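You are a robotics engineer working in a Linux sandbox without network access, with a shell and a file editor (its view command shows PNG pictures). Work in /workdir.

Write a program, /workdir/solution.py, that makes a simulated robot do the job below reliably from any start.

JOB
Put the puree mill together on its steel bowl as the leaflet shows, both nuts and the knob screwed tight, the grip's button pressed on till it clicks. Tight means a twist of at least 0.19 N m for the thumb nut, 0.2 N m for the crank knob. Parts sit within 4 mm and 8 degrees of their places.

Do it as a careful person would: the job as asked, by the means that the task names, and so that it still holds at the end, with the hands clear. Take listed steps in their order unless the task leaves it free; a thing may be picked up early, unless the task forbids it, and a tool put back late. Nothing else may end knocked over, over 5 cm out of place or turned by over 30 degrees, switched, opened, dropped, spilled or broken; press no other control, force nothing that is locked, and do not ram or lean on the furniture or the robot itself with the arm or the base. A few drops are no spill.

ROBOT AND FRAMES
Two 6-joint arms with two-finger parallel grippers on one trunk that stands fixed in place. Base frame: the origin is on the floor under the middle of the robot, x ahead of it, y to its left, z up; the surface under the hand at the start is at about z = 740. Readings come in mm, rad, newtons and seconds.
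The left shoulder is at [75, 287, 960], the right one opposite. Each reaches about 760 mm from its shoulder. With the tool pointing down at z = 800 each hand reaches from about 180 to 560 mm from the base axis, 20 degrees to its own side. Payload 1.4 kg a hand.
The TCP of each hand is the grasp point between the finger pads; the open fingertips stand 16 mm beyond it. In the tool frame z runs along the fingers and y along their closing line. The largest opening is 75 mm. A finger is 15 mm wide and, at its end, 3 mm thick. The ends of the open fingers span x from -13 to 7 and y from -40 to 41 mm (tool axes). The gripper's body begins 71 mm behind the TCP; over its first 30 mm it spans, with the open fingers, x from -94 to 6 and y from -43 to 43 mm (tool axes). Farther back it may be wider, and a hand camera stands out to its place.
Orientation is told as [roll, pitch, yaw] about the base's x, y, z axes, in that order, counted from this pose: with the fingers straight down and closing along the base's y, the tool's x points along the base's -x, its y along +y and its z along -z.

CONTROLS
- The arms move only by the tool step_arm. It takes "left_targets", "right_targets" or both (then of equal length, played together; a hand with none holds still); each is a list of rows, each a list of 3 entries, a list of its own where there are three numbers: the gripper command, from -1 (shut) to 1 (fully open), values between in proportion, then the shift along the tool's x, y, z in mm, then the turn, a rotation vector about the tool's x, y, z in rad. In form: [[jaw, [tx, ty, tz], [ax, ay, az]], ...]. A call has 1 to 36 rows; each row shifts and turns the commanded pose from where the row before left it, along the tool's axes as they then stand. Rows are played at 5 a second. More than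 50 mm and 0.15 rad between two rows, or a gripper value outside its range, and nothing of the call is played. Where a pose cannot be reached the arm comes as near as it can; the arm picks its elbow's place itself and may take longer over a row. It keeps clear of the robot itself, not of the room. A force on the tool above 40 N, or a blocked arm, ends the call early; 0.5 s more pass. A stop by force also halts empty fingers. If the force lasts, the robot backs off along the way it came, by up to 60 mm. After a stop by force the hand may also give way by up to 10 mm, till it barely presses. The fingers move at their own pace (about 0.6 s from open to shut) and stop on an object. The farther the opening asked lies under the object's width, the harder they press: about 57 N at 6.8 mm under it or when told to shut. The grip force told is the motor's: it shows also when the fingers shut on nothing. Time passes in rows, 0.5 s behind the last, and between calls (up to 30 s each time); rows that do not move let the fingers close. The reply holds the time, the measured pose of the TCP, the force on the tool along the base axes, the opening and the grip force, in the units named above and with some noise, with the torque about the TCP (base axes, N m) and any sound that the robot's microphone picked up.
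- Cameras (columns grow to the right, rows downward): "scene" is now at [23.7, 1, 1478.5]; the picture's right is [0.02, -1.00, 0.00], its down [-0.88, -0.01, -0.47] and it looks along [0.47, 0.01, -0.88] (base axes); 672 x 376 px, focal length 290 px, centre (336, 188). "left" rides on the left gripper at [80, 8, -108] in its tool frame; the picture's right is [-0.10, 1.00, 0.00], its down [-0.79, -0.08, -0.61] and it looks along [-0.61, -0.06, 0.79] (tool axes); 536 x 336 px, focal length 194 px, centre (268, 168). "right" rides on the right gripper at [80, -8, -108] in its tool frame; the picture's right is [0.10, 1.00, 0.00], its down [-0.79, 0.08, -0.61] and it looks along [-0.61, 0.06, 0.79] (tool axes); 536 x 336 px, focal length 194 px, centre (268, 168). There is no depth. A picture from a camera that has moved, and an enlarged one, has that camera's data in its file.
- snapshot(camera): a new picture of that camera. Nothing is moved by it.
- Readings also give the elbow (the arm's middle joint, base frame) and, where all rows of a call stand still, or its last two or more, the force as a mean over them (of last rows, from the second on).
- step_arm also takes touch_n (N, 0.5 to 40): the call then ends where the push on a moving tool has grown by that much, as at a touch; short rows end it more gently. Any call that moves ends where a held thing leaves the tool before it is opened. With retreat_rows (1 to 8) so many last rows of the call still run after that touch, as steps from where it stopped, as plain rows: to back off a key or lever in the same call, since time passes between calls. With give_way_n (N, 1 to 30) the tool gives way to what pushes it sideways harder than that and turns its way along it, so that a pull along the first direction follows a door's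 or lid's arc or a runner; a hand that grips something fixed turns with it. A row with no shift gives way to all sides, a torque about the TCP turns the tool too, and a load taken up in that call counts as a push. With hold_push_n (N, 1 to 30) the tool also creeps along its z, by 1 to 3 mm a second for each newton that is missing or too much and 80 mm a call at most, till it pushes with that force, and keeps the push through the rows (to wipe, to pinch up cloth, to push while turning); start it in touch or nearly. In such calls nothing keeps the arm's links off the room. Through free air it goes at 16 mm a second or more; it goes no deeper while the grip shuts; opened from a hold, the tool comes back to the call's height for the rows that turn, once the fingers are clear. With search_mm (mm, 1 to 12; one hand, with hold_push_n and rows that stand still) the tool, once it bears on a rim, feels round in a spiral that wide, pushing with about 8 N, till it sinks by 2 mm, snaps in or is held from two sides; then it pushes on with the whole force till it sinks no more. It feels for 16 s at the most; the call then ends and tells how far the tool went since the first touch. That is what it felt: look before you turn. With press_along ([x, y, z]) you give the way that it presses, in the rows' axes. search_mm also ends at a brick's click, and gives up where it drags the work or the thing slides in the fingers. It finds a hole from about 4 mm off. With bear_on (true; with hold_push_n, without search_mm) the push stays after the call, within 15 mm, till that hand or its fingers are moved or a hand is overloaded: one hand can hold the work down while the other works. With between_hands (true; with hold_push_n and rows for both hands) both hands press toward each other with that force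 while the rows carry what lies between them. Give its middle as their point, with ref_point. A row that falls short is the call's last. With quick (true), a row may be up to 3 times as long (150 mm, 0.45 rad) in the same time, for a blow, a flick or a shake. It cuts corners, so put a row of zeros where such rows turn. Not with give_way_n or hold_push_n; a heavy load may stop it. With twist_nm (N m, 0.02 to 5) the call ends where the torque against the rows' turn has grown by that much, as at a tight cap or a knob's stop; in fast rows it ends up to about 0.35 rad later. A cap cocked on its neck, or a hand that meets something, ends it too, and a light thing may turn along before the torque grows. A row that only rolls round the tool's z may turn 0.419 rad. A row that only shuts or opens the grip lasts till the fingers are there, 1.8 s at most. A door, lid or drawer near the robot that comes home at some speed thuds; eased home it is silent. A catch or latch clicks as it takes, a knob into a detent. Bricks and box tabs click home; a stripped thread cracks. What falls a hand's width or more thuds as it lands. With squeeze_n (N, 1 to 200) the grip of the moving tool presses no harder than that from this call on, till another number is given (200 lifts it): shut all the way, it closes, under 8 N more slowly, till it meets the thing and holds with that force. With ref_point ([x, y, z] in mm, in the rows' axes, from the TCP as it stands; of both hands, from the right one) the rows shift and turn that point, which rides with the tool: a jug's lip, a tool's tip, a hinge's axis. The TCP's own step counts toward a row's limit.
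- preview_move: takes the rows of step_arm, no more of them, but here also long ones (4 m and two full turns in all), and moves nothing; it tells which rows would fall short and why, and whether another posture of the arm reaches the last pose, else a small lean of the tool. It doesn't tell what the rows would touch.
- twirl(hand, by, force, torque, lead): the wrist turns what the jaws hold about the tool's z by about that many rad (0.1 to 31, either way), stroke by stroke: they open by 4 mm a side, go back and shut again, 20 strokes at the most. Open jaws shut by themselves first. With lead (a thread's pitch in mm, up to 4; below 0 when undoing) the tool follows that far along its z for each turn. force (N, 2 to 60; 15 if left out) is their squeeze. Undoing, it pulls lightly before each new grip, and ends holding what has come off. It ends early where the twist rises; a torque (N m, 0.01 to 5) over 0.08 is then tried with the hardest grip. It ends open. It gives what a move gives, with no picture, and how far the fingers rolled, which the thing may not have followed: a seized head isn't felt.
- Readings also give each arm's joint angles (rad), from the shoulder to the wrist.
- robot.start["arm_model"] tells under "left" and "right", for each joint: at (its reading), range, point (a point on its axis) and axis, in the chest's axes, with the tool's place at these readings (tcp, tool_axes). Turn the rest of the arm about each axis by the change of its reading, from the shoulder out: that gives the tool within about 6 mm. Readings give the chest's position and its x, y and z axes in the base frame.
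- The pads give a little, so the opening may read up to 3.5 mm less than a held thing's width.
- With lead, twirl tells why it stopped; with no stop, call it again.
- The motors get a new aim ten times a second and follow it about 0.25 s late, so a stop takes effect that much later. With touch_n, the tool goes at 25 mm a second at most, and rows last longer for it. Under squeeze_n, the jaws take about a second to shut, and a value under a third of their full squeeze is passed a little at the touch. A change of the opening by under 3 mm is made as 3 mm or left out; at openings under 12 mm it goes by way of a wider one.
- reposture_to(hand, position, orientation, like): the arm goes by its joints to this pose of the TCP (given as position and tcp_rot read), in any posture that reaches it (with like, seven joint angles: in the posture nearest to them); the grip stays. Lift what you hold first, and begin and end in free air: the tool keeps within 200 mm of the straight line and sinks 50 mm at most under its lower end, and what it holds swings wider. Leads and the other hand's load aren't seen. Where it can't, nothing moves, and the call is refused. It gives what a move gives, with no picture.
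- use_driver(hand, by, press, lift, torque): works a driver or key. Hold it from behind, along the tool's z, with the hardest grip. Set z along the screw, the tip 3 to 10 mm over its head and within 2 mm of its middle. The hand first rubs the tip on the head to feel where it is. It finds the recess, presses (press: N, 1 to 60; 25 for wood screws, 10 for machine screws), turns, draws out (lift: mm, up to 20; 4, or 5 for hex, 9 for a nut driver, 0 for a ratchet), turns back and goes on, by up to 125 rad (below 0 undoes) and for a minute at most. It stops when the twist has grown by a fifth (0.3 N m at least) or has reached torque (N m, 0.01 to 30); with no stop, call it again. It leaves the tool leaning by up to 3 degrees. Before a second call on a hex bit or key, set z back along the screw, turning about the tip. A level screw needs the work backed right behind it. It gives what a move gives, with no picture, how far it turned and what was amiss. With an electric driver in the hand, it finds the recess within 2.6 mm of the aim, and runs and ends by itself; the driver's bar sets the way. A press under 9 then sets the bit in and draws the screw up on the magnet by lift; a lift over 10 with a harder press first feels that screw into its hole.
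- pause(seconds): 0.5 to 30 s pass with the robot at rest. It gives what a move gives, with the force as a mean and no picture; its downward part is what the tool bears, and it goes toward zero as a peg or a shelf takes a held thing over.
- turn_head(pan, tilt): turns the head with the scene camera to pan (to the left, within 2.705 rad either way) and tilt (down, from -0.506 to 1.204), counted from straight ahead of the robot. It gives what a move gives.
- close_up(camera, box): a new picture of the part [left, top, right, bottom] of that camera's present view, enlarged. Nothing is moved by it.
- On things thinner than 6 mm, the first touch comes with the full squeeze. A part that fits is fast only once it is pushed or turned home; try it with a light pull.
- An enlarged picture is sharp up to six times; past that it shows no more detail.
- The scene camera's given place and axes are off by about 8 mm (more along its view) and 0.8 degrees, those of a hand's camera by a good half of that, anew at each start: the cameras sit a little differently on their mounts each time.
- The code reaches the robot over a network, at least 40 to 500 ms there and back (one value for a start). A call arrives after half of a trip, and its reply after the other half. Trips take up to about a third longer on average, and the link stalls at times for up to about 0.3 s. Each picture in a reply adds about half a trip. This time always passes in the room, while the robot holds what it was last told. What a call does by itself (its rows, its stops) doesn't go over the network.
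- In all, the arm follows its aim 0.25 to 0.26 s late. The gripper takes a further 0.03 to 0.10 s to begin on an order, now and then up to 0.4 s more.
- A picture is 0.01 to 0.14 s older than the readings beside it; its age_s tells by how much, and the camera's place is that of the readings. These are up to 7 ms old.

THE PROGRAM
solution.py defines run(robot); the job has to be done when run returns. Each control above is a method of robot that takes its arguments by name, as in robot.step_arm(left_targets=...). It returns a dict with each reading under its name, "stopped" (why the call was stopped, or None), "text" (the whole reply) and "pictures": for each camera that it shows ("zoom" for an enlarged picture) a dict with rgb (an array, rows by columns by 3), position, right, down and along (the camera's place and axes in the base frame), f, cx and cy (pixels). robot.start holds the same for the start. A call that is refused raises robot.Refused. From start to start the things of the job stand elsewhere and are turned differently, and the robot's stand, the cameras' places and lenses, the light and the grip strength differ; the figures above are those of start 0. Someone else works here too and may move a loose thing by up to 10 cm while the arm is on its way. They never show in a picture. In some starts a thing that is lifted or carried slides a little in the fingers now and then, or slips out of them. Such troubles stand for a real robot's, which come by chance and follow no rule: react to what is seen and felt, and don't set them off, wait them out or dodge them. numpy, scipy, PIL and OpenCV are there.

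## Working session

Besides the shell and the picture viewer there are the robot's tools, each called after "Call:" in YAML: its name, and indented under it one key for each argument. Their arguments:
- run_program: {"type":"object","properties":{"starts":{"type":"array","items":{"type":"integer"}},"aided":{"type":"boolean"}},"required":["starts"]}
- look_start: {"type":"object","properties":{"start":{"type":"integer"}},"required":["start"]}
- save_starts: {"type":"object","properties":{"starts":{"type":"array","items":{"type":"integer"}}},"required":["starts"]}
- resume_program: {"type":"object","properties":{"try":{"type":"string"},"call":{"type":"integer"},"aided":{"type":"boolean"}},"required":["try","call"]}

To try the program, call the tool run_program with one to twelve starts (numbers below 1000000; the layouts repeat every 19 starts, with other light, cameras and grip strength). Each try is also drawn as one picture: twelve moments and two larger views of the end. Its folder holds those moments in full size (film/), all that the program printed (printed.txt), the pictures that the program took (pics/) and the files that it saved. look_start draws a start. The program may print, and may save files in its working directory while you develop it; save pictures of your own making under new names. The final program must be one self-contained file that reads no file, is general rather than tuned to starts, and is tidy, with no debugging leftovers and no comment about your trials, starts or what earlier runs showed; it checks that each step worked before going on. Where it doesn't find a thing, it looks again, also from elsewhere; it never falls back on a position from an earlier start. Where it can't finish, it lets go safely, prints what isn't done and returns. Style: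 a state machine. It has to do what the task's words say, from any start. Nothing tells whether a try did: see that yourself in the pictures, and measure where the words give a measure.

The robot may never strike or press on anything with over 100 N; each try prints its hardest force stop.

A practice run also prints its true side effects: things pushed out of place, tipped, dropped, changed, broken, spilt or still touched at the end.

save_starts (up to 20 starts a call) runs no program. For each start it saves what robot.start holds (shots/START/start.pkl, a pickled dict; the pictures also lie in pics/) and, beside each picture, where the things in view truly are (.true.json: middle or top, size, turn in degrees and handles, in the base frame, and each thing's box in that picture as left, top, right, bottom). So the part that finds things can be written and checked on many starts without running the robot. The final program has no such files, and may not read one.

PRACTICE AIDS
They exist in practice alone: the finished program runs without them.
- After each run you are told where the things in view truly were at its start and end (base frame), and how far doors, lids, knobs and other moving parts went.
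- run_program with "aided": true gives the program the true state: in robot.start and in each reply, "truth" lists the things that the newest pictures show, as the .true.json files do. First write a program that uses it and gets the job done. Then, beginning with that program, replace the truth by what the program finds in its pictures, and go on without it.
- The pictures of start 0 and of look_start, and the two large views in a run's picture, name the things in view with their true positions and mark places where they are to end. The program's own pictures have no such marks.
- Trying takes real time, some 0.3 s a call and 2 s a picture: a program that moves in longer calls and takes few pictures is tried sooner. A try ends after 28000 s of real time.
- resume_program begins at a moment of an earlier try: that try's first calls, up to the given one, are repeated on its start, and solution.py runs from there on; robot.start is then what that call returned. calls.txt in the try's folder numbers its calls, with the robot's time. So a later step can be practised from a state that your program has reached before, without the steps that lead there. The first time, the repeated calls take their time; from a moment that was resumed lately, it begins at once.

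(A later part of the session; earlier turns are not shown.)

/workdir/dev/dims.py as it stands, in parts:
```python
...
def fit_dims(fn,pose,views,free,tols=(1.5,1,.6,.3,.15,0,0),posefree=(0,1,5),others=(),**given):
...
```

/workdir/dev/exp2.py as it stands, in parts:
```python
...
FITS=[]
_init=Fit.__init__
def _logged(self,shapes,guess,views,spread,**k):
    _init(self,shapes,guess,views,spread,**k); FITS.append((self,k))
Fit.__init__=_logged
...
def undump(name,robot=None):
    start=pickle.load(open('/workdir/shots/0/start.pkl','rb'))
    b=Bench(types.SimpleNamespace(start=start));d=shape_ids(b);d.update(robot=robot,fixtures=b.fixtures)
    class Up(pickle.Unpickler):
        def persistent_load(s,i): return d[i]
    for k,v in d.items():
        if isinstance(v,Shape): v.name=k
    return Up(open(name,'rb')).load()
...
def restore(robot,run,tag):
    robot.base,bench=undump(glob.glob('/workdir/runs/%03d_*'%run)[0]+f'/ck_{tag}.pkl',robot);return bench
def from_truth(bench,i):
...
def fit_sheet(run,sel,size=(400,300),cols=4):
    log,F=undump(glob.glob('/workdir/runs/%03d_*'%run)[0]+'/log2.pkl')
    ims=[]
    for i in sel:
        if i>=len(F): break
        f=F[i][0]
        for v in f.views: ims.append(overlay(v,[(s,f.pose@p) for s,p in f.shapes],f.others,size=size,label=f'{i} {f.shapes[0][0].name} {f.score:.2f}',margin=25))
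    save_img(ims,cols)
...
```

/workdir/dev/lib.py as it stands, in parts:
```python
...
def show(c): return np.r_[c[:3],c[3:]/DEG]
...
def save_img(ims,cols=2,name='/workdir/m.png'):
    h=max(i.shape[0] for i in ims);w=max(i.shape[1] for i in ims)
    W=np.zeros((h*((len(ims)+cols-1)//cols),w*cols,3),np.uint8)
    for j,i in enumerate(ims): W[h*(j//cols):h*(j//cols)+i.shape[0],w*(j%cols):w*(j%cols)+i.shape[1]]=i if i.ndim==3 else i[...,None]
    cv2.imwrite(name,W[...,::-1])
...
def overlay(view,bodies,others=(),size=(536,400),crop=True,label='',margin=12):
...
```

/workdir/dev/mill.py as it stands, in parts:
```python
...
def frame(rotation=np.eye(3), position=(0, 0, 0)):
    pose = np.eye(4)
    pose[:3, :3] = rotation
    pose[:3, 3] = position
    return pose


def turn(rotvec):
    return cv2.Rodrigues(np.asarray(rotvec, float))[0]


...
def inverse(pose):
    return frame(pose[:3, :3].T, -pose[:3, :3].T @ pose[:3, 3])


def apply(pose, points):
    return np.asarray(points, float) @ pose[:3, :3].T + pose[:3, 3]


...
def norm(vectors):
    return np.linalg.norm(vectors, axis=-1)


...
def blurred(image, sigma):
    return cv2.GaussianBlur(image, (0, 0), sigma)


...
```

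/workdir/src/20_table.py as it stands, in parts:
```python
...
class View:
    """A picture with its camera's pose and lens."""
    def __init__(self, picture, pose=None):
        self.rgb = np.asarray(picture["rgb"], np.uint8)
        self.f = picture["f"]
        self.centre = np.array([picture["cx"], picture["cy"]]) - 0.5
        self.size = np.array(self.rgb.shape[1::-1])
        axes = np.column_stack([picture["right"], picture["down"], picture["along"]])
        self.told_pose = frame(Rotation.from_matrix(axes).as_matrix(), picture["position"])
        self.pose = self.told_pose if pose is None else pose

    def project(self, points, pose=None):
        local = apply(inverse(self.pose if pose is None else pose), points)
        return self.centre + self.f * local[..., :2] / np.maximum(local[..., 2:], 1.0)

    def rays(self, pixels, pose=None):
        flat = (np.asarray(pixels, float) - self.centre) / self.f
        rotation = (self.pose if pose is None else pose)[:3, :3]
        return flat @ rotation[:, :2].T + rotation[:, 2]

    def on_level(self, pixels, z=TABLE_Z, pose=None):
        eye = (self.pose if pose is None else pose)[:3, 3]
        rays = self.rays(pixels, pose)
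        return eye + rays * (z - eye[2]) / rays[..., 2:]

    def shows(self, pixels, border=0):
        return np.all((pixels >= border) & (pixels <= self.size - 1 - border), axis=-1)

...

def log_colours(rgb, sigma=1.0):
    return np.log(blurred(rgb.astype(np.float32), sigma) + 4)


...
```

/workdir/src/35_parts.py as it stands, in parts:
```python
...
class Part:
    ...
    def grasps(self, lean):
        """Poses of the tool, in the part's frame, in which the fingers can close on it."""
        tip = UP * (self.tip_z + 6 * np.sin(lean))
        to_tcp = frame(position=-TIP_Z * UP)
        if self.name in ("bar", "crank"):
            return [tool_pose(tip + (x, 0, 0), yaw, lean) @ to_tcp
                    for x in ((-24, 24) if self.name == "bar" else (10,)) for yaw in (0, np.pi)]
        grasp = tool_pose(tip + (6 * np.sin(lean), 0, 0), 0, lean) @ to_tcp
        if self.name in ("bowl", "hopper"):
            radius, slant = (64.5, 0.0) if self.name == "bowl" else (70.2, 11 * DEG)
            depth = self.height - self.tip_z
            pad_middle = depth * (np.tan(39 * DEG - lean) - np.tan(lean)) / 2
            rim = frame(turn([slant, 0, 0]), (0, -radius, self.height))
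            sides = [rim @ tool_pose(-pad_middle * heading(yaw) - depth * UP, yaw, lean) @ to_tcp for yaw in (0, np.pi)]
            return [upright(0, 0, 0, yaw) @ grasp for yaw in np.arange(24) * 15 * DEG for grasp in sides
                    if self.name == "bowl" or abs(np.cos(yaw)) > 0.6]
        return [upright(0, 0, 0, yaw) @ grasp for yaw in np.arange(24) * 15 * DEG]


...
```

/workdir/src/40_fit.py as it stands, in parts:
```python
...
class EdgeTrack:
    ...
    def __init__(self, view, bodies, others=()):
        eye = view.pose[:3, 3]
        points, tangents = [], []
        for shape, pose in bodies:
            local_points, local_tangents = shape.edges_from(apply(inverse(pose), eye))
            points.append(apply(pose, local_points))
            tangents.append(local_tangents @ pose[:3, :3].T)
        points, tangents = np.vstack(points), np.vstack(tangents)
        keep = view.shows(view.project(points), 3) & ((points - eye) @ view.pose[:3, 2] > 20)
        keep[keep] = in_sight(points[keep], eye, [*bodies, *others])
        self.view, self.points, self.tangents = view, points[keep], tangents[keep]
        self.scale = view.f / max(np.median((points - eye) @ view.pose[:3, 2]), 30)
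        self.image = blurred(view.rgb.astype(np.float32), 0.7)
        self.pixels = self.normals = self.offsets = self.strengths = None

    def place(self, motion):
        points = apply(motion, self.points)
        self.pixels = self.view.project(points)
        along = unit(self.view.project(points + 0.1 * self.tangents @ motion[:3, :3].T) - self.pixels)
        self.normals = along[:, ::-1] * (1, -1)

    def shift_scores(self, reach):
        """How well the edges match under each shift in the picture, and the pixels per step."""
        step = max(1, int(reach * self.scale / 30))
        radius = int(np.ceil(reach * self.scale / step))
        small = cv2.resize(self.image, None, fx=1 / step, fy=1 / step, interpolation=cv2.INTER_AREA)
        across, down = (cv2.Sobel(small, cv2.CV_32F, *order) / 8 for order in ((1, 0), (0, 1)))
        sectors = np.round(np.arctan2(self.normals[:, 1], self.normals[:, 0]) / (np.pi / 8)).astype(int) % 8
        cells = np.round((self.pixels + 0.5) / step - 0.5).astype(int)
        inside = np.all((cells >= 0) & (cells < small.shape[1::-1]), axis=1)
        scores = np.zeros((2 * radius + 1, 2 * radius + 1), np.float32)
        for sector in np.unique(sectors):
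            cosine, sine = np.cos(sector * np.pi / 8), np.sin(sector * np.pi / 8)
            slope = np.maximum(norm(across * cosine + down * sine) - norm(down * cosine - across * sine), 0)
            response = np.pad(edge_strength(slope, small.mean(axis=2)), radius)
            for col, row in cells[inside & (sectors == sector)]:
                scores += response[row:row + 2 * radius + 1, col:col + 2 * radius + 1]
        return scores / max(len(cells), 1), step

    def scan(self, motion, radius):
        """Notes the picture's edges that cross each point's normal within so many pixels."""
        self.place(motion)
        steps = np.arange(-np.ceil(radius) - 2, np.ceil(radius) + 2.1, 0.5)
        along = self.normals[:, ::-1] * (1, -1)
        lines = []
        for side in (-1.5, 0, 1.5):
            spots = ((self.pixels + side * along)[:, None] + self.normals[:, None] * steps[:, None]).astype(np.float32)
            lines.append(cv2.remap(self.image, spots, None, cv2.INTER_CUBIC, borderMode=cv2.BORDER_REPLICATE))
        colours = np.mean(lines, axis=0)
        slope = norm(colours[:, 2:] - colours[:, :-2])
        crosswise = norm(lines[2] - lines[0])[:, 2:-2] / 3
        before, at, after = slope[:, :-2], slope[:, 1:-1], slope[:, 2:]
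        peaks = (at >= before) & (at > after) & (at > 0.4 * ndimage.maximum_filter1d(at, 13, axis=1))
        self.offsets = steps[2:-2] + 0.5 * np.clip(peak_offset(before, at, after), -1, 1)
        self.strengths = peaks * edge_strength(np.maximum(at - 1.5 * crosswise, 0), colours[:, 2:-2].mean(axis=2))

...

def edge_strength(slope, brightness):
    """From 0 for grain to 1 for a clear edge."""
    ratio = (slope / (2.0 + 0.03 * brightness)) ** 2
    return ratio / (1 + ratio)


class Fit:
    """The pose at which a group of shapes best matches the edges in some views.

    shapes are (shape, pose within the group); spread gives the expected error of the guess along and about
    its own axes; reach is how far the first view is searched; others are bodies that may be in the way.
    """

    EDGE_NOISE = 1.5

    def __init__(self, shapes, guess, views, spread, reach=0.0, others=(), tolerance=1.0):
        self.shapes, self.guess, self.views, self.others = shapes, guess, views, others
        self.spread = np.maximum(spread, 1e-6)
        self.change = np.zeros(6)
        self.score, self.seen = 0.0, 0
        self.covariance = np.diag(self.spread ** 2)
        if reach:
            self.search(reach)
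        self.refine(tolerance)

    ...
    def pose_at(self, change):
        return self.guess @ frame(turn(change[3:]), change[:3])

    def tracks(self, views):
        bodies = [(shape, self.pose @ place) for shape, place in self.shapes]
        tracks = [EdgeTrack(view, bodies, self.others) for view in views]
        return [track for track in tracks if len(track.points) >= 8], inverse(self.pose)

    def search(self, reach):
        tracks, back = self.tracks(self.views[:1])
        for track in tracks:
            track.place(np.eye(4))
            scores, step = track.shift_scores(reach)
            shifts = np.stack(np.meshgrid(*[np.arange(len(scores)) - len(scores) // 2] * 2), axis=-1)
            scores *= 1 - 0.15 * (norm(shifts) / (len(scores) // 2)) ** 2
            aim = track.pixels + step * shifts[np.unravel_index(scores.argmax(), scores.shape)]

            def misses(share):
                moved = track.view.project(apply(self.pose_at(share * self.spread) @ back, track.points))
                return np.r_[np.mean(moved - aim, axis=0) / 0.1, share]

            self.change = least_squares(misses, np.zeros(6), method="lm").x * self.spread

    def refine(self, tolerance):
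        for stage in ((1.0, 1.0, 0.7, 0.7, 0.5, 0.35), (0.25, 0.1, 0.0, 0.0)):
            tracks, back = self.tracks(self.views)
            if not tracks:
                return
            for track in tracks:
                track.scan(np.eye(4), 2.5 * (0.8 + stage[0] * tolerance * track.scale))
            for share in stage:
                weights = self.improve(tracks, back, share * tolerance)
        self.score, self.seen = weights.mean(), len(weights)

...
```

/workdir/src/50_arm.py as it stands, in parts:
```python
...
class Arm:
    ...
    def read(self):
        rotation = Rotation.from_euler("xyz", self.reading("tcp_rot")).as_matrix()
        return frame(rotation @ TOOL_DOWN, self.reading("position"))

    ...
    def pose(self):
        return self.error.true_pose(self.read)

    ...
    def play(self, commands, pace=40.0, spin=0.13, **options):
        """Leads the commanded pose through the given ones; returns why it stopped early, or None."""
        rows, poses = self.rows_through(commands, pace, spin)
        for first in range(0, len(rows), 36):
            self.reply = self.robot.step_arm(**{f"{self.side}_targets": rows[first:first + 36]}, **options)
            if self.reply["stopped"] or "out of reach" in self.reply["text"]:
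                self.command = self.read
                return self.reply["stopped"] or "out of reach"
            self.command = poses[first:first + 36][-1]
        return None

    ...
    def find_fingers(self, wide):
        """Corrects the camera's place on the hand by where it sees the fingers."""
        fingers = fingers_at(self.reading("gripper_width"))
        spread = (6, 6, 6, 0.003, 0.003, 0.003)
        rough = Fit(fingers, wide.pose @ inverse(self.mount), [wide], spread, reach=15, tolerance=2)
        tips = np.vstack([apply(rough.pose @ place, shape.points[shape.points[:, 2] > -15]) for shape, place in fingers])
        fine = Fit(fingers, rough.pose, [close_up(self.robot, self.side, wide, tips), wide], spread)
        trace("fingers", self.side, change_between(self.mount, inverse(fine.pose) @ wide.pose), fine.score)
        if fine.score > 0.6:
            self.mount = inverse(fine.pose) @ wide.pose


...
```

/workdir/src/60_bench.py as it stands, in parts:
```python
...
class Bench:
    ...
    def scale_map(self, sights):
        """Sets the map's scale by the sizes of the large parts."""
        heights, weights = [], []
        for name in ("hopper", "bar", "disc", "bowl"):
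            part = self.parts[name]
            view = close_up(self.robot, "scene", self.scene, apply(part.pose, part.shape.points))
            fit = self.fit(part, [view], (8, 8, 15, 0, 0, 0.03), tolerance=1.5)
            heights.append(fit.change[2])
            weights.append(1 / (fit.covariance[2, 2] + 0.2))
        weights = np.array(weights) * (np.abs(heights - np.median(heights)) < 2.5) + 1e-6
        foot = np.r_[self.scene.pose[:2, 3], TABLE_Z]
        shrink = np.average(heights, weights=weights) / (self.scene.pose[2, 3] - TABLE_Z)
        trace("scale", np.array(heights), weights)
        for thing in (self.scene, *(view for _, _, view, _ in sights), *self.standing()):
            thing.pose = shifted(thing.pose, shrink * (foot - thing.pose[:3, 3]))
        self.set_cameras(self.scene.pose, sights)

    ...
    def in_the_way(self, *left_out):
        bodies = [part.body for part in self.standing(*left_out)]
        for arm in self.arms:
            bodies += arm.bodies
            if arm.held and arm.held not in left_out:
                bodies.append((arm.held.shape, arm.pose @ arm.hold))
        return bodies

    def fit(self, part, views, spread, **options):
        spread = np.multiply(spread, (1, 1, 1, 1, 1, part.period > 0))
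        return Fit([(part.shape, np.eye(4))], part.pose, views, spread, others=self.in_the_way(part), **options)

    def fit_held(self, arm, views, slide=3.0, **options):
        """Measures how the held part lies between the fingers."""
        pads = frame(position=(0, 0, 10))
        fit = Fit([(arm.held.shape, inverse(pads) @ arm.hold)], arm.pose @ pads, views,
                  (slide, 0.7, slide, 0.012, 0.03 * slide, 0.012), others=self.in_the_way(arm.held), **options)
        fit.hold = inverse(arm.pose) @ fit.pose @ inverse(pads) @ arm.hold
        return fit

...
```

Call:
run_program:
  starts: [0]
  aided: true

```text
start 0: the program ran to its end; ended at 178 s after 104 calls; force stops 0; side effects: none; picture: runs/007_start0/film.png
truly, at the start (base frame, mm): mill bowl middle [409.0, 15.0, 777.0], turned -110.0 degrees; mill hopper middle [498.0, 348.0, 782.0], turned -159.0 degrees; sieve disc middle [540.0, -158.0, 757.0], turned 81.0 degrees; mill paddle middle [549.0, -321.0, 788.0], turned -41.0 degrees; mill spring middle [216.0, -21.0, 747.0], turned 135.0 degrees; thrust collar middle [404.0, -171.0, 743.0], turned 120.0 degrees; cross bar middle [261.0, 206.0, 757.0], turned -125.0 degrees; mill crank middle [310.0, -121.0, 767.0], turned -83.0 degrees; wooden grip middle [220.0, -223.0, 757.0], turned -119.0 degrees; thumb nut middle [387.0, 147.0, 747.0], turned -9.0 degrees; thumb nut middle [514.0, 171.0, 747.0], turned -157.0 degrees; crank knob middle [233.0, -377.0, 747.0], turned 168.0 degrees; grip button middle [325.0, -198.0, 747.0], turned -38.0 degrees; bar rest middle [261.0, 206.0, 747.0], turned -125.0 degrees
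truly, at the end (base frame, mm): mill bowl middle [355.0, 6.0, 777.0], turned -111.0 degrees; mill hopper middle [355.0, 7.0, 842.0], turned 84.0 degrees; sieve disc middle [355.0, 7.0, 820.0], turned 107.0 degrees; mill paddle middle [549.0, -321.0, 788.0], turned -41.0 degrees; mill spring middle [216.0, -21.0, 747.0], turned 135.0 degrees; thrust collar middle [404.0, -171.0, 743.0], turned 120.0 degrees; cross bar middle [261.0, 206.0, 757.0], turned -125.0 degrees; mill crank middle [310.0, -121.0, 767.0], turned -83.0 degrees; wooden grip middle [220.0, -223.0, 757.0], turned -119.0 degrees; thumb nut middle [387.0, 147.0, 747.0], turned -9.0 degrees; thumb nut middle [514.0, 171.0, 747.0], turned -157.0 degrees; crank knob middle [233.0, -377.0, 747.0], turned 168.0 degrees; grip button middle [325.0, -198.0, 747.0], turned -38.0 degrees; bar rest middle [261.0, 206.0, 747.0], turned -125.0 degrees; leaflet middle [749.0, 81.0, 873.0], turned -92.0 degrees
] [ 0.06 -0.   -0.  ] 0.31 512
  host [0, 1] 30 [ 0.78  1.91 -0.4 ] [ 0.01  0.02 -0.  ] 0.24 725
  settle  [ 0.15  0.65  0.2   0.55  0.09 -0.14] sag [ 0.81  1.43 -5.25  1.   -0.05 -0.09] 136
down l 126.6 true [394.27  61.88 861.85] read-cmd [ 1.9   0.41 -0.6   0.83 -0.55 -0.23] F [-1.8  1.1 -1. ] T [ 0.1  -0.04  0.02] g 3.4 56.9
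unload l 127.8 true [394.03  62.19 858.26] read-cmd [ 0.87 -0.71  4.06 -0.18 -0.57 -0.02] F [ 2.8 -1.2  1.4] T [ 0.06  0.   -0.02] g 3.4 56.6
[ 0.83 -0.68  0.97 -0.16 -0.57 -0.03]
  opened l 129.1 true [393.84  61.89 858.27] read-cmd [ 0.67 -1.01  4.06 -0.14 -0.53 -0.02] F [ 1.6 -1.1  1.9] T [0.04 0.02 0.02] g 23.5 0.1
verify hopper 31 [ 1.46  3.95  0.28  0.85 -0.76 -1.95] 0.3 at [352.3    8.03 799.88] rel [-3.95  1.46  0.28  0.76  0.85 -1.95] [('mill hopper', [351.0, 7.0, 842.0], 83.0, 0, [800.0, 884.0])]
== checkpoint hopper call 79
choose disc 9.4 [499.92   0.29 768.9    0.08  -0.    -0.21  -0.  ]
pick disc fit 32 [-0.   -0.24  0.   -0.   -0.    0.  ] 0.7
  settle grasp [-3.57 -1.27 -1.45 -0.24  0.04  0.13] sag [-1.36 -0.   -2.9  -0.27  0.11  0.23] 373
  settle grasp [ 1.23  0.74 -0.32  0.    0.13  0.15] sag [-0.59  0.48 -2.41 -0.15  0.05  0.35] 391
  closed r 149.7 true [ 540.8  -156.61  769.84] read-cmd [-0.39  0.38 -1.11 -0.25  0.14  0.29] F [-2.3 -0.9 -0.2] T [0.02 0.03 0.05] g 11.2 56.7
  lifted r 154.5 true [ 537.01 -157.5   796.69] read-cmd [-2.97  0.2  -4.52 -0.28  0.5   0.15] F [ 2.4  0.8 -0.7] T [0.   0.06 0.02] g 11.2 57.4
  held [0] 33 [ 1.37  0.03  0.31  0.06  0.21 -0.03] 0.68 298
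  held [1] 33 [ 1.11 -0.29  0.08 -0.4  -0.2   0.09] 0.44 272
  held [0, 1] 33 [ 1.35 -0.12  0.12 -0.25  0.04  0.02] 0.54 571
  host [0] 34 [-0.78  0.55  0.02] [-0.16  0.15 -0.86] 0.42 780
  host [1] 34 [-0.87  1.13  0.03] [-0.29  0.2  -1.47] 0.49 949
  host [0, 1] 34 [-0.55  0.69 -0.29] [-0.42  0.27 -1.54] 0.47 1727
  settle  [-0.49  0.54  1.3   0.2   0.22  0.51] sag [-2.56 -1.18 -4.42 -0.24  0.62  0.37] 119
down r 174.4 true [355.08   8.17 831.63] read-cmd [ 1.19 -0.93  3.05  0.06 -0.41  0.09] F [-0.1 -0.5  0.6] T [-0.01 -0.01  0.  ] g 11.2 57.3
[ 3.77  0.19 -0.35  0.29 -1.03 -0.3 ]
  opened r 175.7 true [354.69   7.78 830.31] read-cmd [ 0.79 -1.33  1.75  0.01 -0.29  0.04] F [-0.6  0.5  1.3] T [-0.02  0.03  0.02] g 22.1 0.0
verify disc 35 [-1.69 -4.25  0.43 -0.3   0.61  0.  ] 0.61 at [356.32   8.27 803.08] rel [ 4.56 -0.42  0.39 -0.5  -0.46 -0.  ] [('sieve disc', [355.0, 7.0, 820.0], 107.0, 0, [803.0, 838.0])]
== checkpoint disc call 104
```

```bash
cd /workdir && head -32 runs/007_start0/printed.txt && cd dev && python3 -c "
from exp2 import *
fit_sheet(7,range(26,36))"
```

```text
fingers left [-6.21  3.91  0.59  0.   -0.   -0.  ] 0.9005795279370107
fingers left [ 0.25 -0.15 -0.   -0.   -0.   -0.  ] 0.8500548220222549
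fingers right [-1.14 -0.93  6.39  0.   -0.   -0.  ] 0.9229277827997269
fingers right [-0.01 -0.02 -0.09 -0.    0.   -0.  ] 0.8994116947203968
scale [5.31 4.71 4.49 4.7 ] [3.4  1.88 1.2  2.74]
== checkpoint map call 28
choose bowl 11.8 [450.01   0.87 800.     0.09  -0.    -0.     0.  ]
pick bowl fit 26 [ 0.58 -0.54 -0.   -0.   -0.   -0.  ] 0.59
  settle grasp [ 0.12 -2.56  0.16 -0.44 -0.2   0.03] sag [-0.15 -0.89 -0.81 -0.36 -0.1   0.14] 214
  settle grasp [-0.34 -1.06 -1.2  -0.2   0.13 -0.09] sag [-0.54 -1.26 -2.15 -0.49 -0.02  0.05] 204
  closed r 48.5 true [349.57  43.05 798.93] read-cmd [-0.44 -0.56 -2.05 -0.    0.21  0.2 ] F [0.1 0.3 0.5] T [ 0.02  0.22 -0.02] g 5.6 56.6
  lifted r 53.5 true [346.51  44.66 833.87] read-cmd [ -3.79   0.09 -13.23  -0.38   1.34   0.19] F [ 1.1  0.6 -4. ] T [0.   0.22 0.  ] g 5.6 57.1
  settle  [-2.88  0.82 -1.33  0.53  0.96  0.01] sag [ -6.53   0.07 -13.67   0.07   2.18   0.12] 187
  settle  [-0.54  0.09  0.33  0.07  0.21 -0.2 ] sag [ -6.43   0.21 -13.13   0.2    2.31   0.08] 182
down r 65.6 true [296.16  38.03 803.97] read-cmd [-5.48  1.16 -9.24  0.71  1.69 -0.1 ] F [ 5.2  7.2 -4.5] T [ 0.06  0.32 -0.01] g 5.6 56.7
unload r 67.2 true [293.95  36.58 798.01] read-cmd [-1.25 -0.45 -2.01  0.13  0.3  -0.04] F [-1.  -2.6  0.7] T [ 0.18  0.14 -0.04] g 5.6 56.8
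  opened r 68.5 true [293.85  36.58 798.1 ] read-cmd [-1.35 -0.45 -1.91  0.08  0.33 -0.1 ] F [ 0.  -0.4 -0.5] T [0.02 0.01 0.02] g 24.4 0.1
verify bowl 27 [ 4.84  2.28 -3.36  0.42 -0.28 -0.  ] 0.34 at [355.49   4.67 736.64] rel [ 0.49 -5.33 -3.36 -0.41 -0.3  -0.  ] [('mill bowl', [352.0, 6.0, 777.0], -112.0, 0, [740.0, 814.0])]
== checkpoint bowl call 52
choose hopper 17.4 [377.32   0.16 799.46   0.99  -0.19  -0.    -0.  ]
pick hopper fit 28 [-0.03  0.21  0.   -0.   -0.   -0.06] 0.71
  settle grasp [-1.35 -1.47 -1.31 -0.18  0.04  0.02] sag [-1.33 -1.13 -0.62 -0.11  0.04 -0.1 ] 319
  settle grasp [ 0.05 -0.27  0.15  0.14  0.12 -0.02] sag [-1.09 -1.01 -0.64  0.05  0.1   0.05] 320
  closed l 102.3 true [433.49 361.05 800.02] read-cmd [-0.19 -0.11 -0.24  0.15 -0.08  0.16] F [ 0.2 -0.3 -0.9] T [ 0.   -0.03 -0.01] g 3.6 57.2
  lifted l 107.1 true [427.24 360.93 824.45] read-cmd [-6.65 -0.53 -5.64  0.14  1.75  0.08] F [-0.5 -0.3 -1.1] T [ 0.    0.12 -0.01] g 3.6 56.7
  held [0] 29 [ 3.01 -1.1  -0.17  0.59  1.93  0.99] 0.19 983
  held [1] 29 [ 1.65 -0.04 -3.23 -0.21  1.06  3.18] 0.31 1162
  held [0, 1] 29 [ 3.33 -0.85 -1.77  0.05  2.12  1.06] 0.2 2159
  host [0] 30 [ 3.76  3.62 -0.01] [-0.01  0.01  0.  ] 0.14 233
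  host [1] 30 [ 0.07  2.09 -0.01] [ 0.06 -0.   -0.  ] 0.31 512
  host [0, 1] 30 [ 0.78  1.91 -0.4 ] [ 0.01  0.02 -0.  ] 0.24 725
  settle  [ 0.15  0.65  0.2   0.55  0.09 -0.14] sag [ 0.81  1.43 -5.25  1.   -0.05 -0.09] 136
```

View /workdir/m.png

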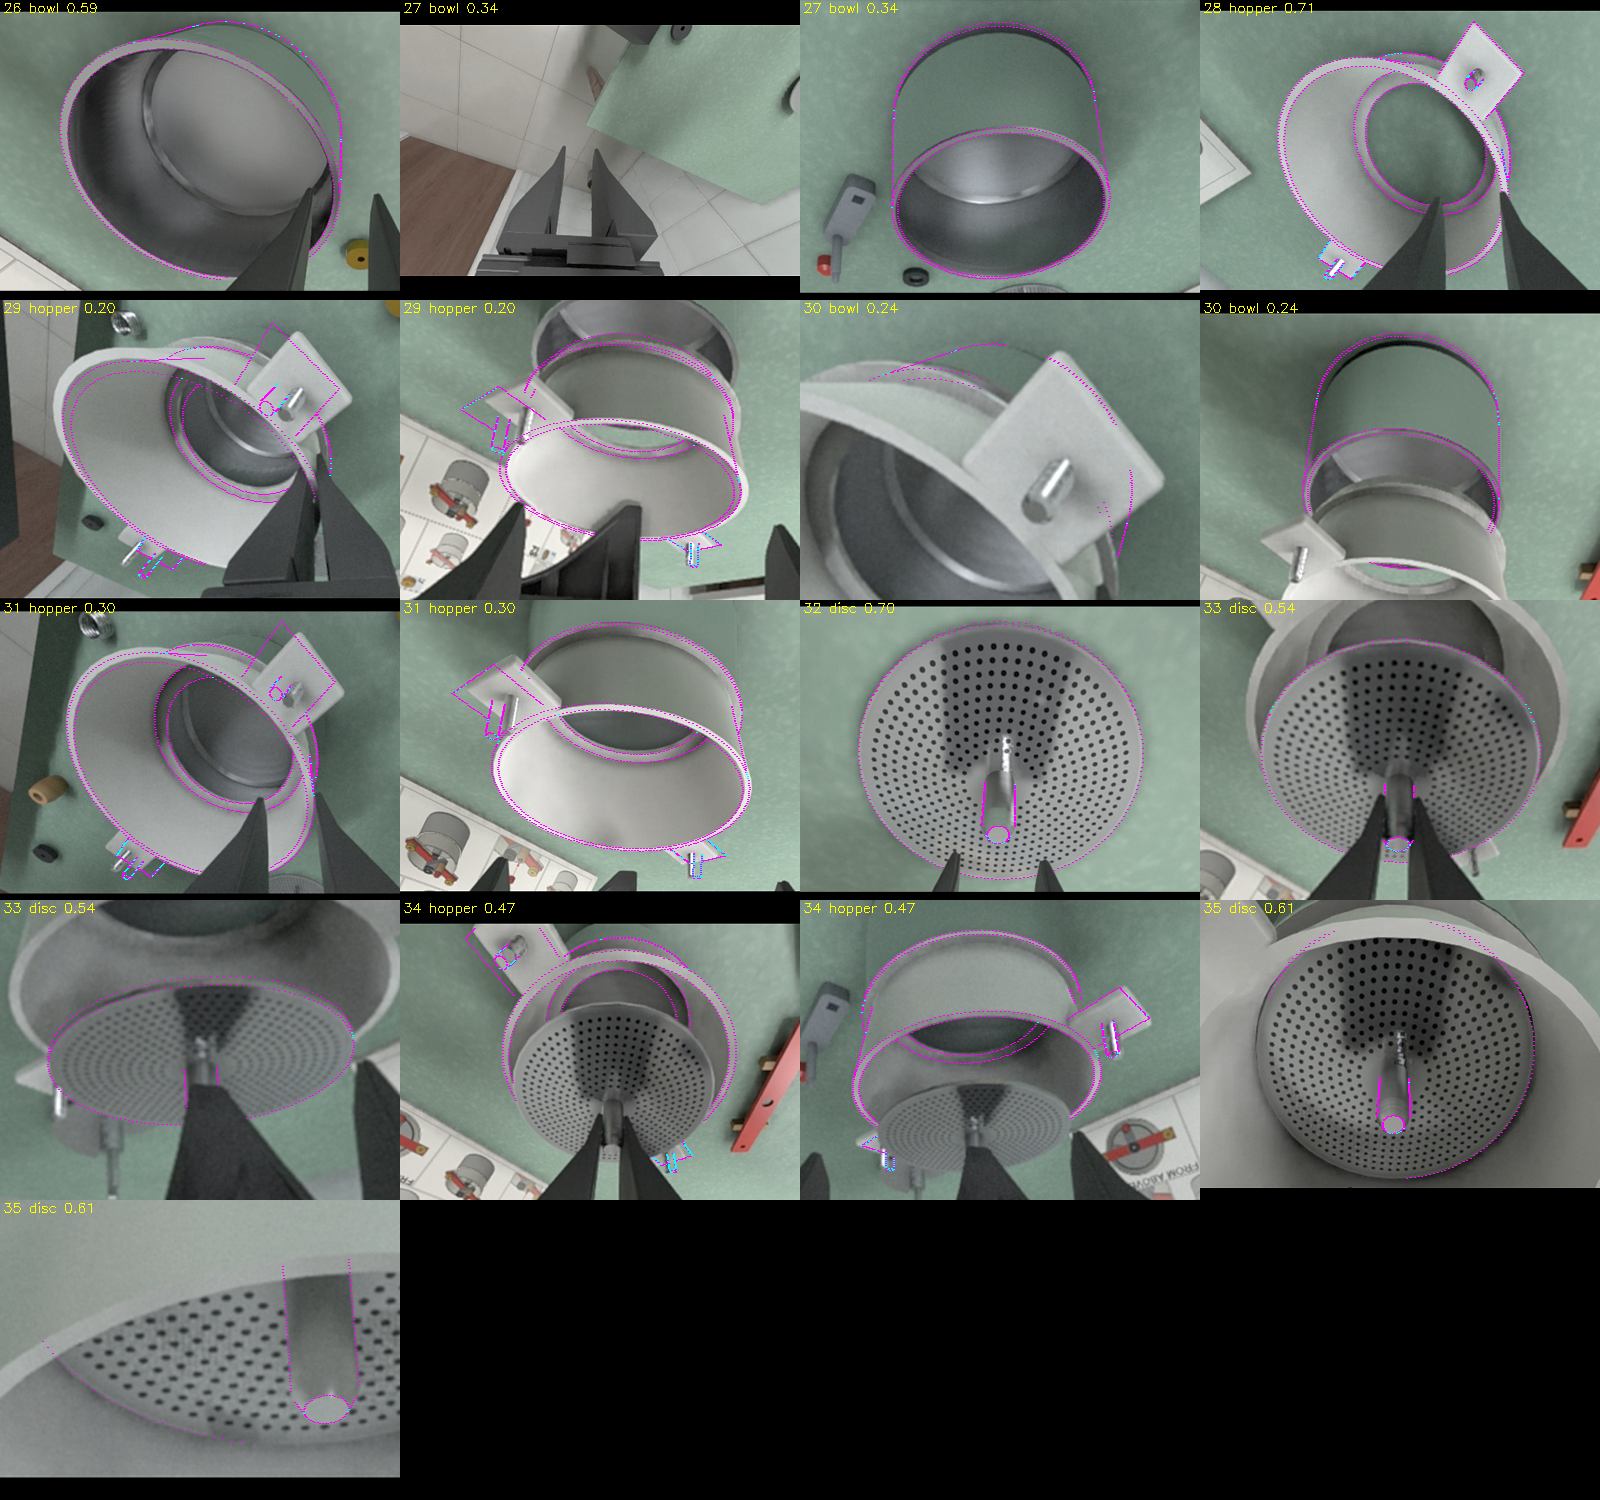

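```bash
cd /workdir/dev && cat > wall.py <<'E'
from exp2 import *
log,F=undump(glob.glob('/workdir/runs/%03d_*'%int(sys.argv[1]))[0]+'/log2.pkl')
t=log[0][2].get('time',0);tot={}
for n,k,r in log[1:]:
    if n=='note': continue
    key=n+str(k.get('camera','')).replace('left','hand').replace('right','hand')
    dt=r.get('time',t)-t;t=r.get('time',t)
    tot.setdefault(key,[]).append((r['wall'],dt))
for k,v in tot.items(): print(k,len(v),np.sum(v,0),np.mean(v,0),np.max(v,0))
if len(sys.argv)>2: print(np.array(tot['step_arm']).T)
E
python3 wall.py 7 1
```

```text
step_arm 48 [135.42 176.2 ] [2.82 3.67] [ 9.43 10.3 ]
turn_head 1 [0.78 1.1 ] [0.78 1.1 ] [0.78 1.1 ]
snapshotscene 1 [0.52 0.  ] [0.52 0.  ] [0.52 0.  ]
close_upscene 10 [7.12 0.  ] [0.71 0.  ] [2.56 0.  ]
snapshothand 27 [16.29  0.  ] [0.6 0. ] [1.15 0.  ]
close_uphand 17 [10.86  0.  ] [0.64 0.  ] [0.87 0.  ]
[[ 2.56  2.34  1.87  1.17  1.12  1.37  1.13  1.22  2.82  2.84  2.61  1.59  5.95  1.46  4.66  4.95  2.38  2.07  0.86  0.89  3.98  1.89  2.57  3.22  2.73  2.57  1.55  5.62  9.43  1.6   0.96  6.95
   2.41  1.57  0.98  0.86  2.15  1.88  2.63  2.63  1.32  4.77  6.63  1.    5.84  8.96  1.82  1.04]
 [ 4.4   4.2   4.4   2.5   2.6   2.4   2.5   2.6  10.3   5.3   4.5   1.7   5.    1.1   4.2   4.5   2.3   1.6   1.3   1.4   6.9   2.9   5.3   5.5   5.4   4.6   1.8   4.8   8.    1.2   0.8   7.4
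   2.1   1.2   1.3   1.4   4.7   3.3   4.9   4.6   1.7   4.8   6.6   0.8   6.9   5.6   1.3   1.6 ]]
```

```bash
cd /workdir/dev && cat > t11.py <<'E'
from exp2 import *
log,F=undump('../runs/007_start0/log2.pkl')
f=F[29][0]
print(f.shapes[0][1])
best=None
for a in np.arange(-12,13,3):
    g=Fit(f.shapes,f.guess@frame(turn([0,0,a*DEG])),f.views,(3,1,3,.03,.05,.05),others=f.others,tolerance=3)
    print(a,show(g.change),g.score)
    if best is None or g.score>best.score: best=g
print(inverse(f.guess)@best.pose@f.shapes[0][1])
save_img([overlay(v,[(s,best.pose@p) for s,p in f.shapes],f.others,size=(700,500)) for v in f.views])
E
python3 t11.py
```

```text
[[  0.71   0.71  -0.   -16.68]
 [  0.69  -0.69  -0.19 -52.84]
 [ -0.13   0.13  -0.98  60.85]
 [  0.     0.     0.     1.  ]]
-12 [ 3.86 -0.49 -1.37  0.09  4.26  0.93] 0.12767032768268688
-9 [ 2.05 -0.65 -1.12  0.6   5.05  0.35] 0.1316958046450357
-6 [ 1.38 -0.26 -1.45  0.62  4.06  1.56] 0.14080716377004648
-3 [ 3.45  0.2  -1.33  0.7   2.91  1.87] 0.17153152373300268
0 [ 0.37  0.54 -1.85  0.33  2.47  3.59] 0.2230110949726481
3 [ 0.1   0.48 -0.88  0.94  2.59  1.91] 0.2735457741929216
6 [ 0.61 -0.98 -0.45  0.84  3.37  1.44] 0.600657522855708
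9 [ 0.55 -1.01 -0.45  0.93  3.34 -1.55] 0.6012895400003303
12 [ 0.55 -1.   -0.45  0.94  2.87 -4.13] 0.44253089150947494
[[  0.6    0.8   -0.03  -5.33]
 [  0.78  -0.6   -0.18 -55.94]
 [ -0.17   0.08  -0.98  60.44]
 [  0.     0.     0.     1.  ]]
```

View /workdir/m.png

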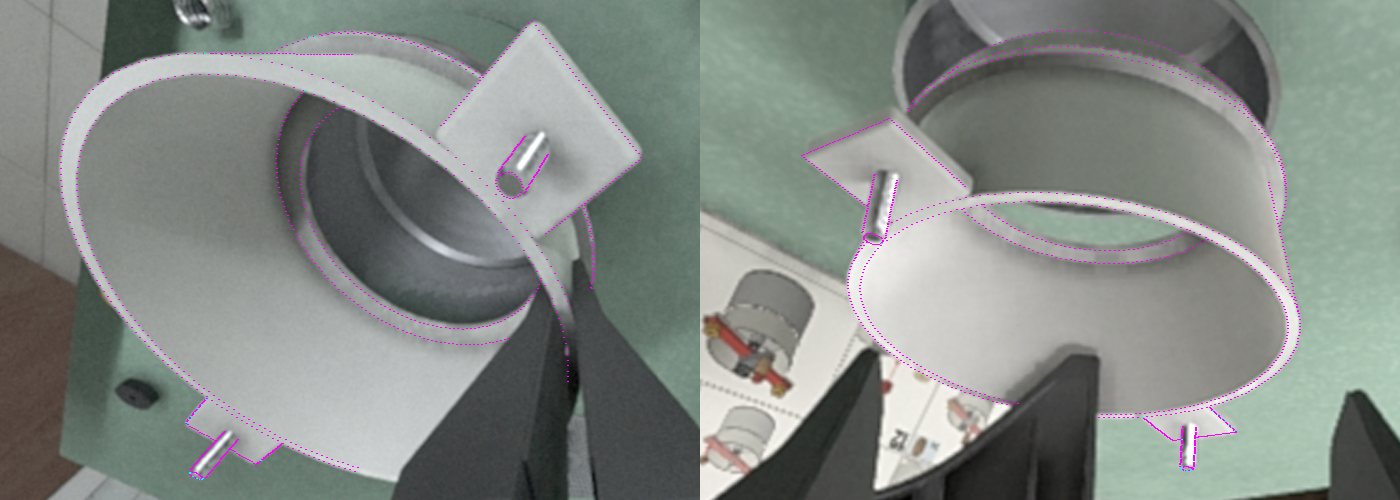

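```bash
cd /workdir && python3 - <<'E'
s=open('src/35_parts.py').read()
s=s.replace('''            radius, slant = (64.5, 0.0) if self.name == "bowl" else (70.2, 11 * DEG)
            depth = self.height - self.tip_z
            pad_middle = depth * (np.tan(39 * DEG - lean) - np.tan(lean)) / 2
            rim = frame(turn([slant, 0, 0]), (0, -radius, self.height))
''','''            radius, top, slant = (64.5, 74, 0.0) if self.name == "bowl" else (70.2, 66, 10.5 * DEG)
            depth = top - self.tip_z
            pad_middle = 0.4 * depth * (np.tan(39 * DEG - lean) - np.tan(lean))
            rim = frame(turn([slant, 0, 0]), (0, -radius, top))
''')
open('src/35_parts.py','w').write(s)

s=open('src/40_fit.py').read()
a=s.index('    def shift_scores');b=s.index('    def scan')
s=s[:a]+'''    def shift_scores(self, motion, step, radius):
        """How much edge the points meet under each shift in the picture, by up to radius steps of so many pixels."""
        self.place(motion)
        maps, size = self.view.edge_maps(step, radius), 2 * radius + 1
        sectors = np.round(np.arctan2(self.normals[:, 1], self.normals[:, 0]) / (np.pi / 8)).astype(int) % 8
        cells = np.round((self.pixels + 0.5) / step - 0.5).astype(int)
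        inside = np.flatnonzero(np.all((cells >= 0) & (cells + size <= maps[0].shape[::-1]), axis=1))
        stride = len(inside) // 250 + 1
        scores = np.zeros((size, size), np.float32)
        for sector, (col, row) in zip(sectors[inside[::stride]].tolist(), cells[inside[::stride]].tolist()):
            scores += maps[sector][row:row + size, col:col + size]
        return scores * stride

'''+s[b:]
s=s.replace("        self.image = blurred(view.rgb.astype(np.float32), 0.7)\n","").replace("cv2.remap(self.image,","cv2.remap(self.view.smooth,")
a=s.index('def edge_strength');b=s.index('class Fit')
es=s[a:b];s=s[:a]+s[b:]
a=s.index('    def search');b=s.index('    def refine')
s=s[:a]+'''    def search(self):
        """Tries poses on a grid that spans twice the spread; returns the grid's pitch."""
        size = max(norm(apply(place, shape.points)).max() for shape, place in self.shapes)
        pitch = float(np.clip(size / 50, 0.7, 2.0))
        steps = np.array([pitch] * 3 + [2 * pitch / size] * 3)
        marks = [step * np.arange(-count, count + 1) for step, count in zip(steps, np.round(2 * self.spread / steps))]
        shifts = np.array(list(itertools.product(*marks[:3])))
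        best, best_change, tracks = 0.0, self.change, None
        for rotation in itertools.product(*marks[3:]):
            if tracks is None or norm(rotation - self.change[3:]) > 0.35:
                self.change = np.r_[0, 0, 0, rotation]
                tracks, back = self.tracks()
            motion = self.pose_at(np.r_[0, 0, 0, rotation]) @ back
            total = np.zeros(len(shifts))
            for track in tracks:
                step = max(1, round(pitch * track.scale))
                radius = int(norm(shifts[0]) * track.scale / step / 4 + 1) * 5
                middle = apply(motion, track.points.mean(axis=0))
                cells = (track.view.project(middle + shifts @ self.guess[:3, :3].T) - track.view.project(middle)) / step
                total += ndimage.map_coordinates(track.shift_scores(motion, step, radius), radius + cells.T[::-1], order=1)
            total *= 1 - 0.02 * (norm(shifts / self.spread[:3]) ** 2 + norm(rotation / self.spread[3:]) ** 2)
            if total.max() > best:
                best, best_change = total.max(), np.r_[shifts[total.argmax()], rotation]
        self.change = best_change
        return pitch

'''+s[b:]
s=s.replace('''    def tracks(self, views):''','''    def tracks(self):''').replace("for view in views]","for view in self.views]").replace("self.tracks(self.views)","self.tracks()")
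s=s.replace("spread, reach=0.0, others=(), tolerance=1.0):","spread, others=()):").replace('''        if reach:
            self.search(reach)
        self.refine(tolerance)''','''        self.refine(self.search())''')
s=s.replace("its own axes; reach is how far the first view is searched; others","its own axes; others")
open('src/40_fit.py','w').write(s)

s=open('src/20_table.py').read()
s=s.replace('''        self.pose = self.told_pose if pose is None else pose
''','''        self.pose = self.told_pose if pose is None else pose
        self.matched = None
        self.edge_cache = {}

    @functools.cached_property
    def smooth(self):
        return blurred(self.rgb.astype(np.float32), 0.7)

    def edge_maps(self, step, border):
        """The strength of edges in each of eight directions, in cells of step pixels and with an empty border."""
        if (step, border) not in self.edge_cache:
            small = cv2.resize(self.smooth, None, fx=1 / step, fy=1 / step, interpolation=cv2.INTER_AREA)
            across, down = (cv2.Sobel(small, cv2.CV_32F, *order) / 8 for order in ((1, 0), (0, 1)))
            slopes = [norm(across * float(np.cos(angle)) + down * float(np.sin(angle))) for angle in np.arange(8) * np.pi / 8]
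            self.edge_cache[step, border] = [
                np.pad(edge_strength(np.maximum(slopes[i] - slopes[i - 4], 0), small.mean(axis=2)), border) for i in range(8)]
        return self.edge_cache[step, border]
''')
s=s.replace("def log_colours",es+"def log_colours")
open('src/20_table.py','w').write(s)

s=open('src/50_arm.py').read()
s=s.replace('''        spread = (6, 6, 6, 0.003, 0.003, 0.003)
        rough = Fit(fingers, wide.pose @ inverse(self.mount), [wide], spread, reach=15, tolerance=2)
''','''        rough = Fit(fingers, wide.pose @ inverse(self.mount), [wide], (7, 5, 8, 0, 0, 0))
''').replace("wide], spread)","wide], (2, 2, 2, 0.003, 0.003, 0.003))")
open('src/50_arm.py','w').write(s)
s=open('src/60_bench.py').read()
s=s.replace("(8, 8, 15, 0, 0, 0.03), tolerance=1.5)","(8, 8, 12, 0, 0, 0.01))").replace("views, spread, **options):","views, spread):").replace("others=self.in_the_way(part), **options)","self.in_the_way(part))")
s=s.replace("slide=3.0, **options","slide=2.5").replace("(slide, 0.7, slide, 0.012, 0.03 * slide, 0.012), others=self.in_the_way(arm.held), **options)","(slide, 0.7, slide, 0.012, 0.03 * slide, 0.05 if arm.held.width < 6 else 0.012), self.in_the_way(arm.held))")
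open('src/60_bench.py','w').write(s)
import re
s=open('dev/exp2.py').read()
s=re.sub(r',reach=\d+','',s);s=re.sub(r',tolerance=\d+','',s)
s=s.replace('''def _logged(self,shapes,guess,views,spread,**k):
    _init(self,shapes,guess,views,spread,**k); FITS.append((self,k))''','''def _logged(self,*a,**k):
    t=time.process_time();_init(self,*a,**k); FITS.append((self,time.process_time()-t))
    for f,_ in FITS[-6:-5]:
        for v in f.views: v.edge_cache={};v.__dict__.pop('smooth',None)
View.__getstate__=lambda v:{k:x for k,x in v.__dict__.items() if k not in('smooth','edge_cache')}
View.__setstate__=lambda v,d:v.__dict__.update(d,edge_cache={})''')
open('dev/exp2.py','w').write(s)
E
cd dev; cat > t11.py <<'E'
from exp2 import *
log,F=undump('../runs/007_start0/log2.pkl')
for i,(f,k) in enumerate(F):
    sp=f.spread.copy()
    if i==29: sp[5]=.06
    g=Fit(f.shapes,f.guess,f.views,sp,f.others)
    print(i,f.shapes[0][0].name,show(f.change),round(f.score,2),show(g.change),round(g.score,2),round(FITS[-1][1],2))
E
python3 t11.py
```

```text
0 finger [ 6.63 -4.08 -0.89 -0.03  0.04  0.05] 0.94 [14.37 -9.2   2.94  0.01  0.06  0.01] 0.94 0.03
1 finger [0.06 0.05 0.61 0.   0.2  0.1 ] 0.9 [ 6.94 -5.57  3.73 -0.28  0.03  0.19] 0.36 0.04
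2 finger [ 0.01  0.03 -0.37 -0.01  0.01  0.03] 0.86 [ 3.6  -6.51  3.12  0.04  0.02 -0.01] 0.86 0.04
3 finger [-0.03  0.    0.52  0.02  0.11  0.04] 0.85 [-0.03 -0.02  0.56 -0.02  0.13  0.02] 0.44 0.04
4 finger [ 1.19  1.   -6.77 -0.03 -0.02  0.01] 0.97 [ 5.95 -0.12 -5.56  0.03  0.01 -0.03] 0.97 0.03
5 finger [-0.02 -0.01  0.4  -0.01  0.04 -0.01] 0.92 [-0.02 -0.02  0.47 -0.01  0.03 -0.01] 0.51 0.04
6 finger [ 0.01 -0.01 -0.32  0.01 -0.02 -0.  ] 0.94 [ 5.1   1.25  1.77  0.03  0.01 -0.02] 0.94 0.03
7 finger [-0.06 -0.    0.36  0.01 -0.02  0.01] 0.9 [-0.07  0.01  0.48 -0.01 -0.    0.01] 0.48 0.04
8 bowl [-3.06  3.   -0.    0.    0.   -0.  ] 0.42 [-2.4   1.64 -0.    0.    0.   -0.  ] 0.37 0.25
9 hopper [-5.23 -2.01  0.   -0.    0.    0.21] 0.63 [-1.46 -0.8   0.    0.    0.    0.22] 0.78 0.34
10 disc [ 1.19 -4.37  0.   -0.    0.   -0.  ] 0.64 [ 1.68 -1.08  0.   -0.   -0.   -0.  ] 0.69 0.11
11 paddle [ 3.66  2.35  0.   -0.   -0.    0.58] 0.48 [-0.43  1.68 -0.   -0.   -0.    0.47] 0.5 0.18
12 spring [-0.45 -3.34  0.    0.    0.    0.  ] 0.59 [ 0.56 -2.52 -0.    0.    0.    0.  ] 0.59 0.2
13 collar [-0.91 -3.01 -0.    0.   -0.   -0.  ] 0.81 [ 1.35 -1.38 -0.    0.   -0.   -0.  ] 0.8 0.16
14 bar [-4.25  0.96  0.    0.    0.    0.36] 0.79 [-2.44  0.46 -0.    0.   -0.    0.36] 0.81 0.11
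15 rest [-4.26  0.65  0.    0.    0.    0.53] 0.72 [-2.33  0.05 -0.    0.    0.    0.48] 0.76 0.08
16 first nut [ 2.97  2.77  0.    0.    0.   -0.  ] 0.91 [ 0.74  1.4  -0.   -0.    0.   -0.  ] 0.9 0.15
17 second nut [-5.03 -0.04 -0.   -0.    0.   -0.  ] 0.86 [-1.55 -0.25 -0.   -0.   -0.   -0.  ] 0.84 0.16
18 crank [ 0.35  2.67  0.   -0.   -0.    0.2 ] 0.64 [-0.64  0.88  0.   -0.    0.    0.27] 0.65 0.14
19 knob [-1.5  -0.17 -0.    0.    0.    0.  ] 0.88 [ 0.39 -2.34 -0.    0.   -0.   -0.  ] 0.87 0.16
20 grip [-1.48  2.14  0.   -0.   -0.   -0.  ] 0.88 [-2.17  0.23  0.   -0.   -0.   -0.  ] 0.89 0.18
21 button [ 2.38  2.18 -0.    0.   -0.    0.  ] 0.8 [-0.01  1.98 -0.    0.   -0.    0.  ] 0.79 0.17
22 hopper [ 4.07  1.34  5.31 -0.    0.   -0.06] 0.77 [ 4.07  1.34  5.31 -0.    0.   -0.06] 0.77 0.33
23 bar [ 1.72 -0.54  4.71  0.   -0.    0.02] 0.8 [ 1.72 -0.54  4.69  0.   -0.    0.02] 0.8 0.12
24 disc [ 0.36  3.03  4.49 -0.   -0.   -0.  ] 0.74 [ 0.35  3.02  4.48 -0.   -0.   -0.  ] 0.74 0.11
25 bowl [ 1.38 -2.68  4.7   0.    0.    0.  ] 0.55 [ 1.35 -2.61  4.6   0.    0.    0.  ] 0.53 0.26
26 bowl [ 0.58 -0.54 -0.   -0.   -0.   -0.  ] 0.59 [ 0.57 -0.53 -0.   -0.   -0.   -0.  ] 0.58 0.27
27 bowl [ 4.84  2.28 -3.36  0.42 -0.28 -0.  ] 0.34 [ 4.85  2.21 -3.25  0.44 -0.3  -0.  ] 0.35 0.21
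28 hopper [-0.03  0.21  0.   -0.   -0.   -0.06] 0.71 [-0.04  0.21  0.   -0.   -0.   -0.06] 0.71 0.34
29 hopper [ 3.33 -0.85 -1.77  0.05  2.12  1.06] 0.2 [ 0.71 -0.91 -0.46  0.65  3.41  7.44] 0.6 2.08
30 bowl [-2.07  0.08 -0.39  0.01  0.02 -0.  ] 0.24 [-4.23 -1.02 -0.32  0.06  0.08 -0.  ] 0.33 0.52
31 hopper [ 1.46  3.95  0.28  0.85 -0.76 -1.95] 0.3 [ 1.81  4.13  0.26  0.02 -0.03 -6.51] 0.62 0.82
32 disc [-0.   -0.24  0.   -0.   -0.    0.  ] 0.7 [-0.   -0.24  0.   -0.   -0.    0.  ] 0.7 0.14
33 disc [ 1.35 -0.12  0.12 -0.25  0.04  0.02] 0.54 [ 1.36 -0.12  0.11 -0.26  0.03  0.03] 0.54 0.38
34 hopper [ 0.66  0.57 -0.31 -0.42  0.27 -1.54] 0.47 [ 0.66  0.57 -0.32 -0.41  0.27 -1.63] 0.47 0.68
35 disc [-1.69 -4.25  0.43 -0.3   0.61  0.  ] 0.61 [-1.69 -4.24  0.43 -0.29  0.61  0.  ] 0.61 0.33
```

```bash
cd /workdir/dev; cat > t11.py <<'E'
from exp2 import *
import dims
log,F=undump('../runs/007_start0/log2.pkl')
f=F[27][0];h=F[30][0]
vs=[f.views[1],h.views[1]]
g=Fit(f.shapes,f.guess,vs,(4,4,0,0,0,0),h.others[:-1]);print(g.pose[:3,3],g.score)
for v in vs:
    k=Fit(f.shapes,f.guess,[v],(4,4,0,0,0,0));print(k.pose[:3,3],k.score)
ims=[overlay(v,[(s,g.pose@p) for s,p in f.shapes],size=(800,600)) for v in vs]
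f=F[31][0];g=Fit(f.shapes,f.guess,f.views,f.spread,f.others)
ims+=[overlay(v,[(s,g.pose@p) for s,p in f.shapes],f.others,size=(800,600)) for v in f.views]
save_img(ims)
dims.fit_dims(dims.hopper,g.pose,f.views,'ro ri rl zl rb rfl zf0 zf1 lw ll sx st zlug'.split(),tols=(.6,.3,.15,0,0),posefree=(0,1,2,5),others=f.others,ro=72,ri=68.35,rl=47.8,zl=3.1,rb=56.9,rfl=67.1,zf0=14.1,zf1=16.3,rs=59,rw=62,zlug=65,lw=14.8,st=84.2)
E
python3 t11.py
```

```text
[353.03   7.45 740.  ] 0.3279136228876633
[352.77   7.65 740.  ] 0.39271050807601127
[352.76   7.55 740.  ] 0.358428382679561
hopper [352.11   8.39 799.84] 83.4 score 0.66 ro=72.04(0.03) ri=68.33(0.03) rl=47.77(0.08) zl=3.01(0.10) rb=57.01(0.09) rfl=67.19(0.05) zf0=14.37(0.12) zf1=16.13(0.08) lw=14.87(0.04) ll=100.75(0.06) sx=86.25(0.06) st=83.89(0.13) zlug=65.02(0.07)
```

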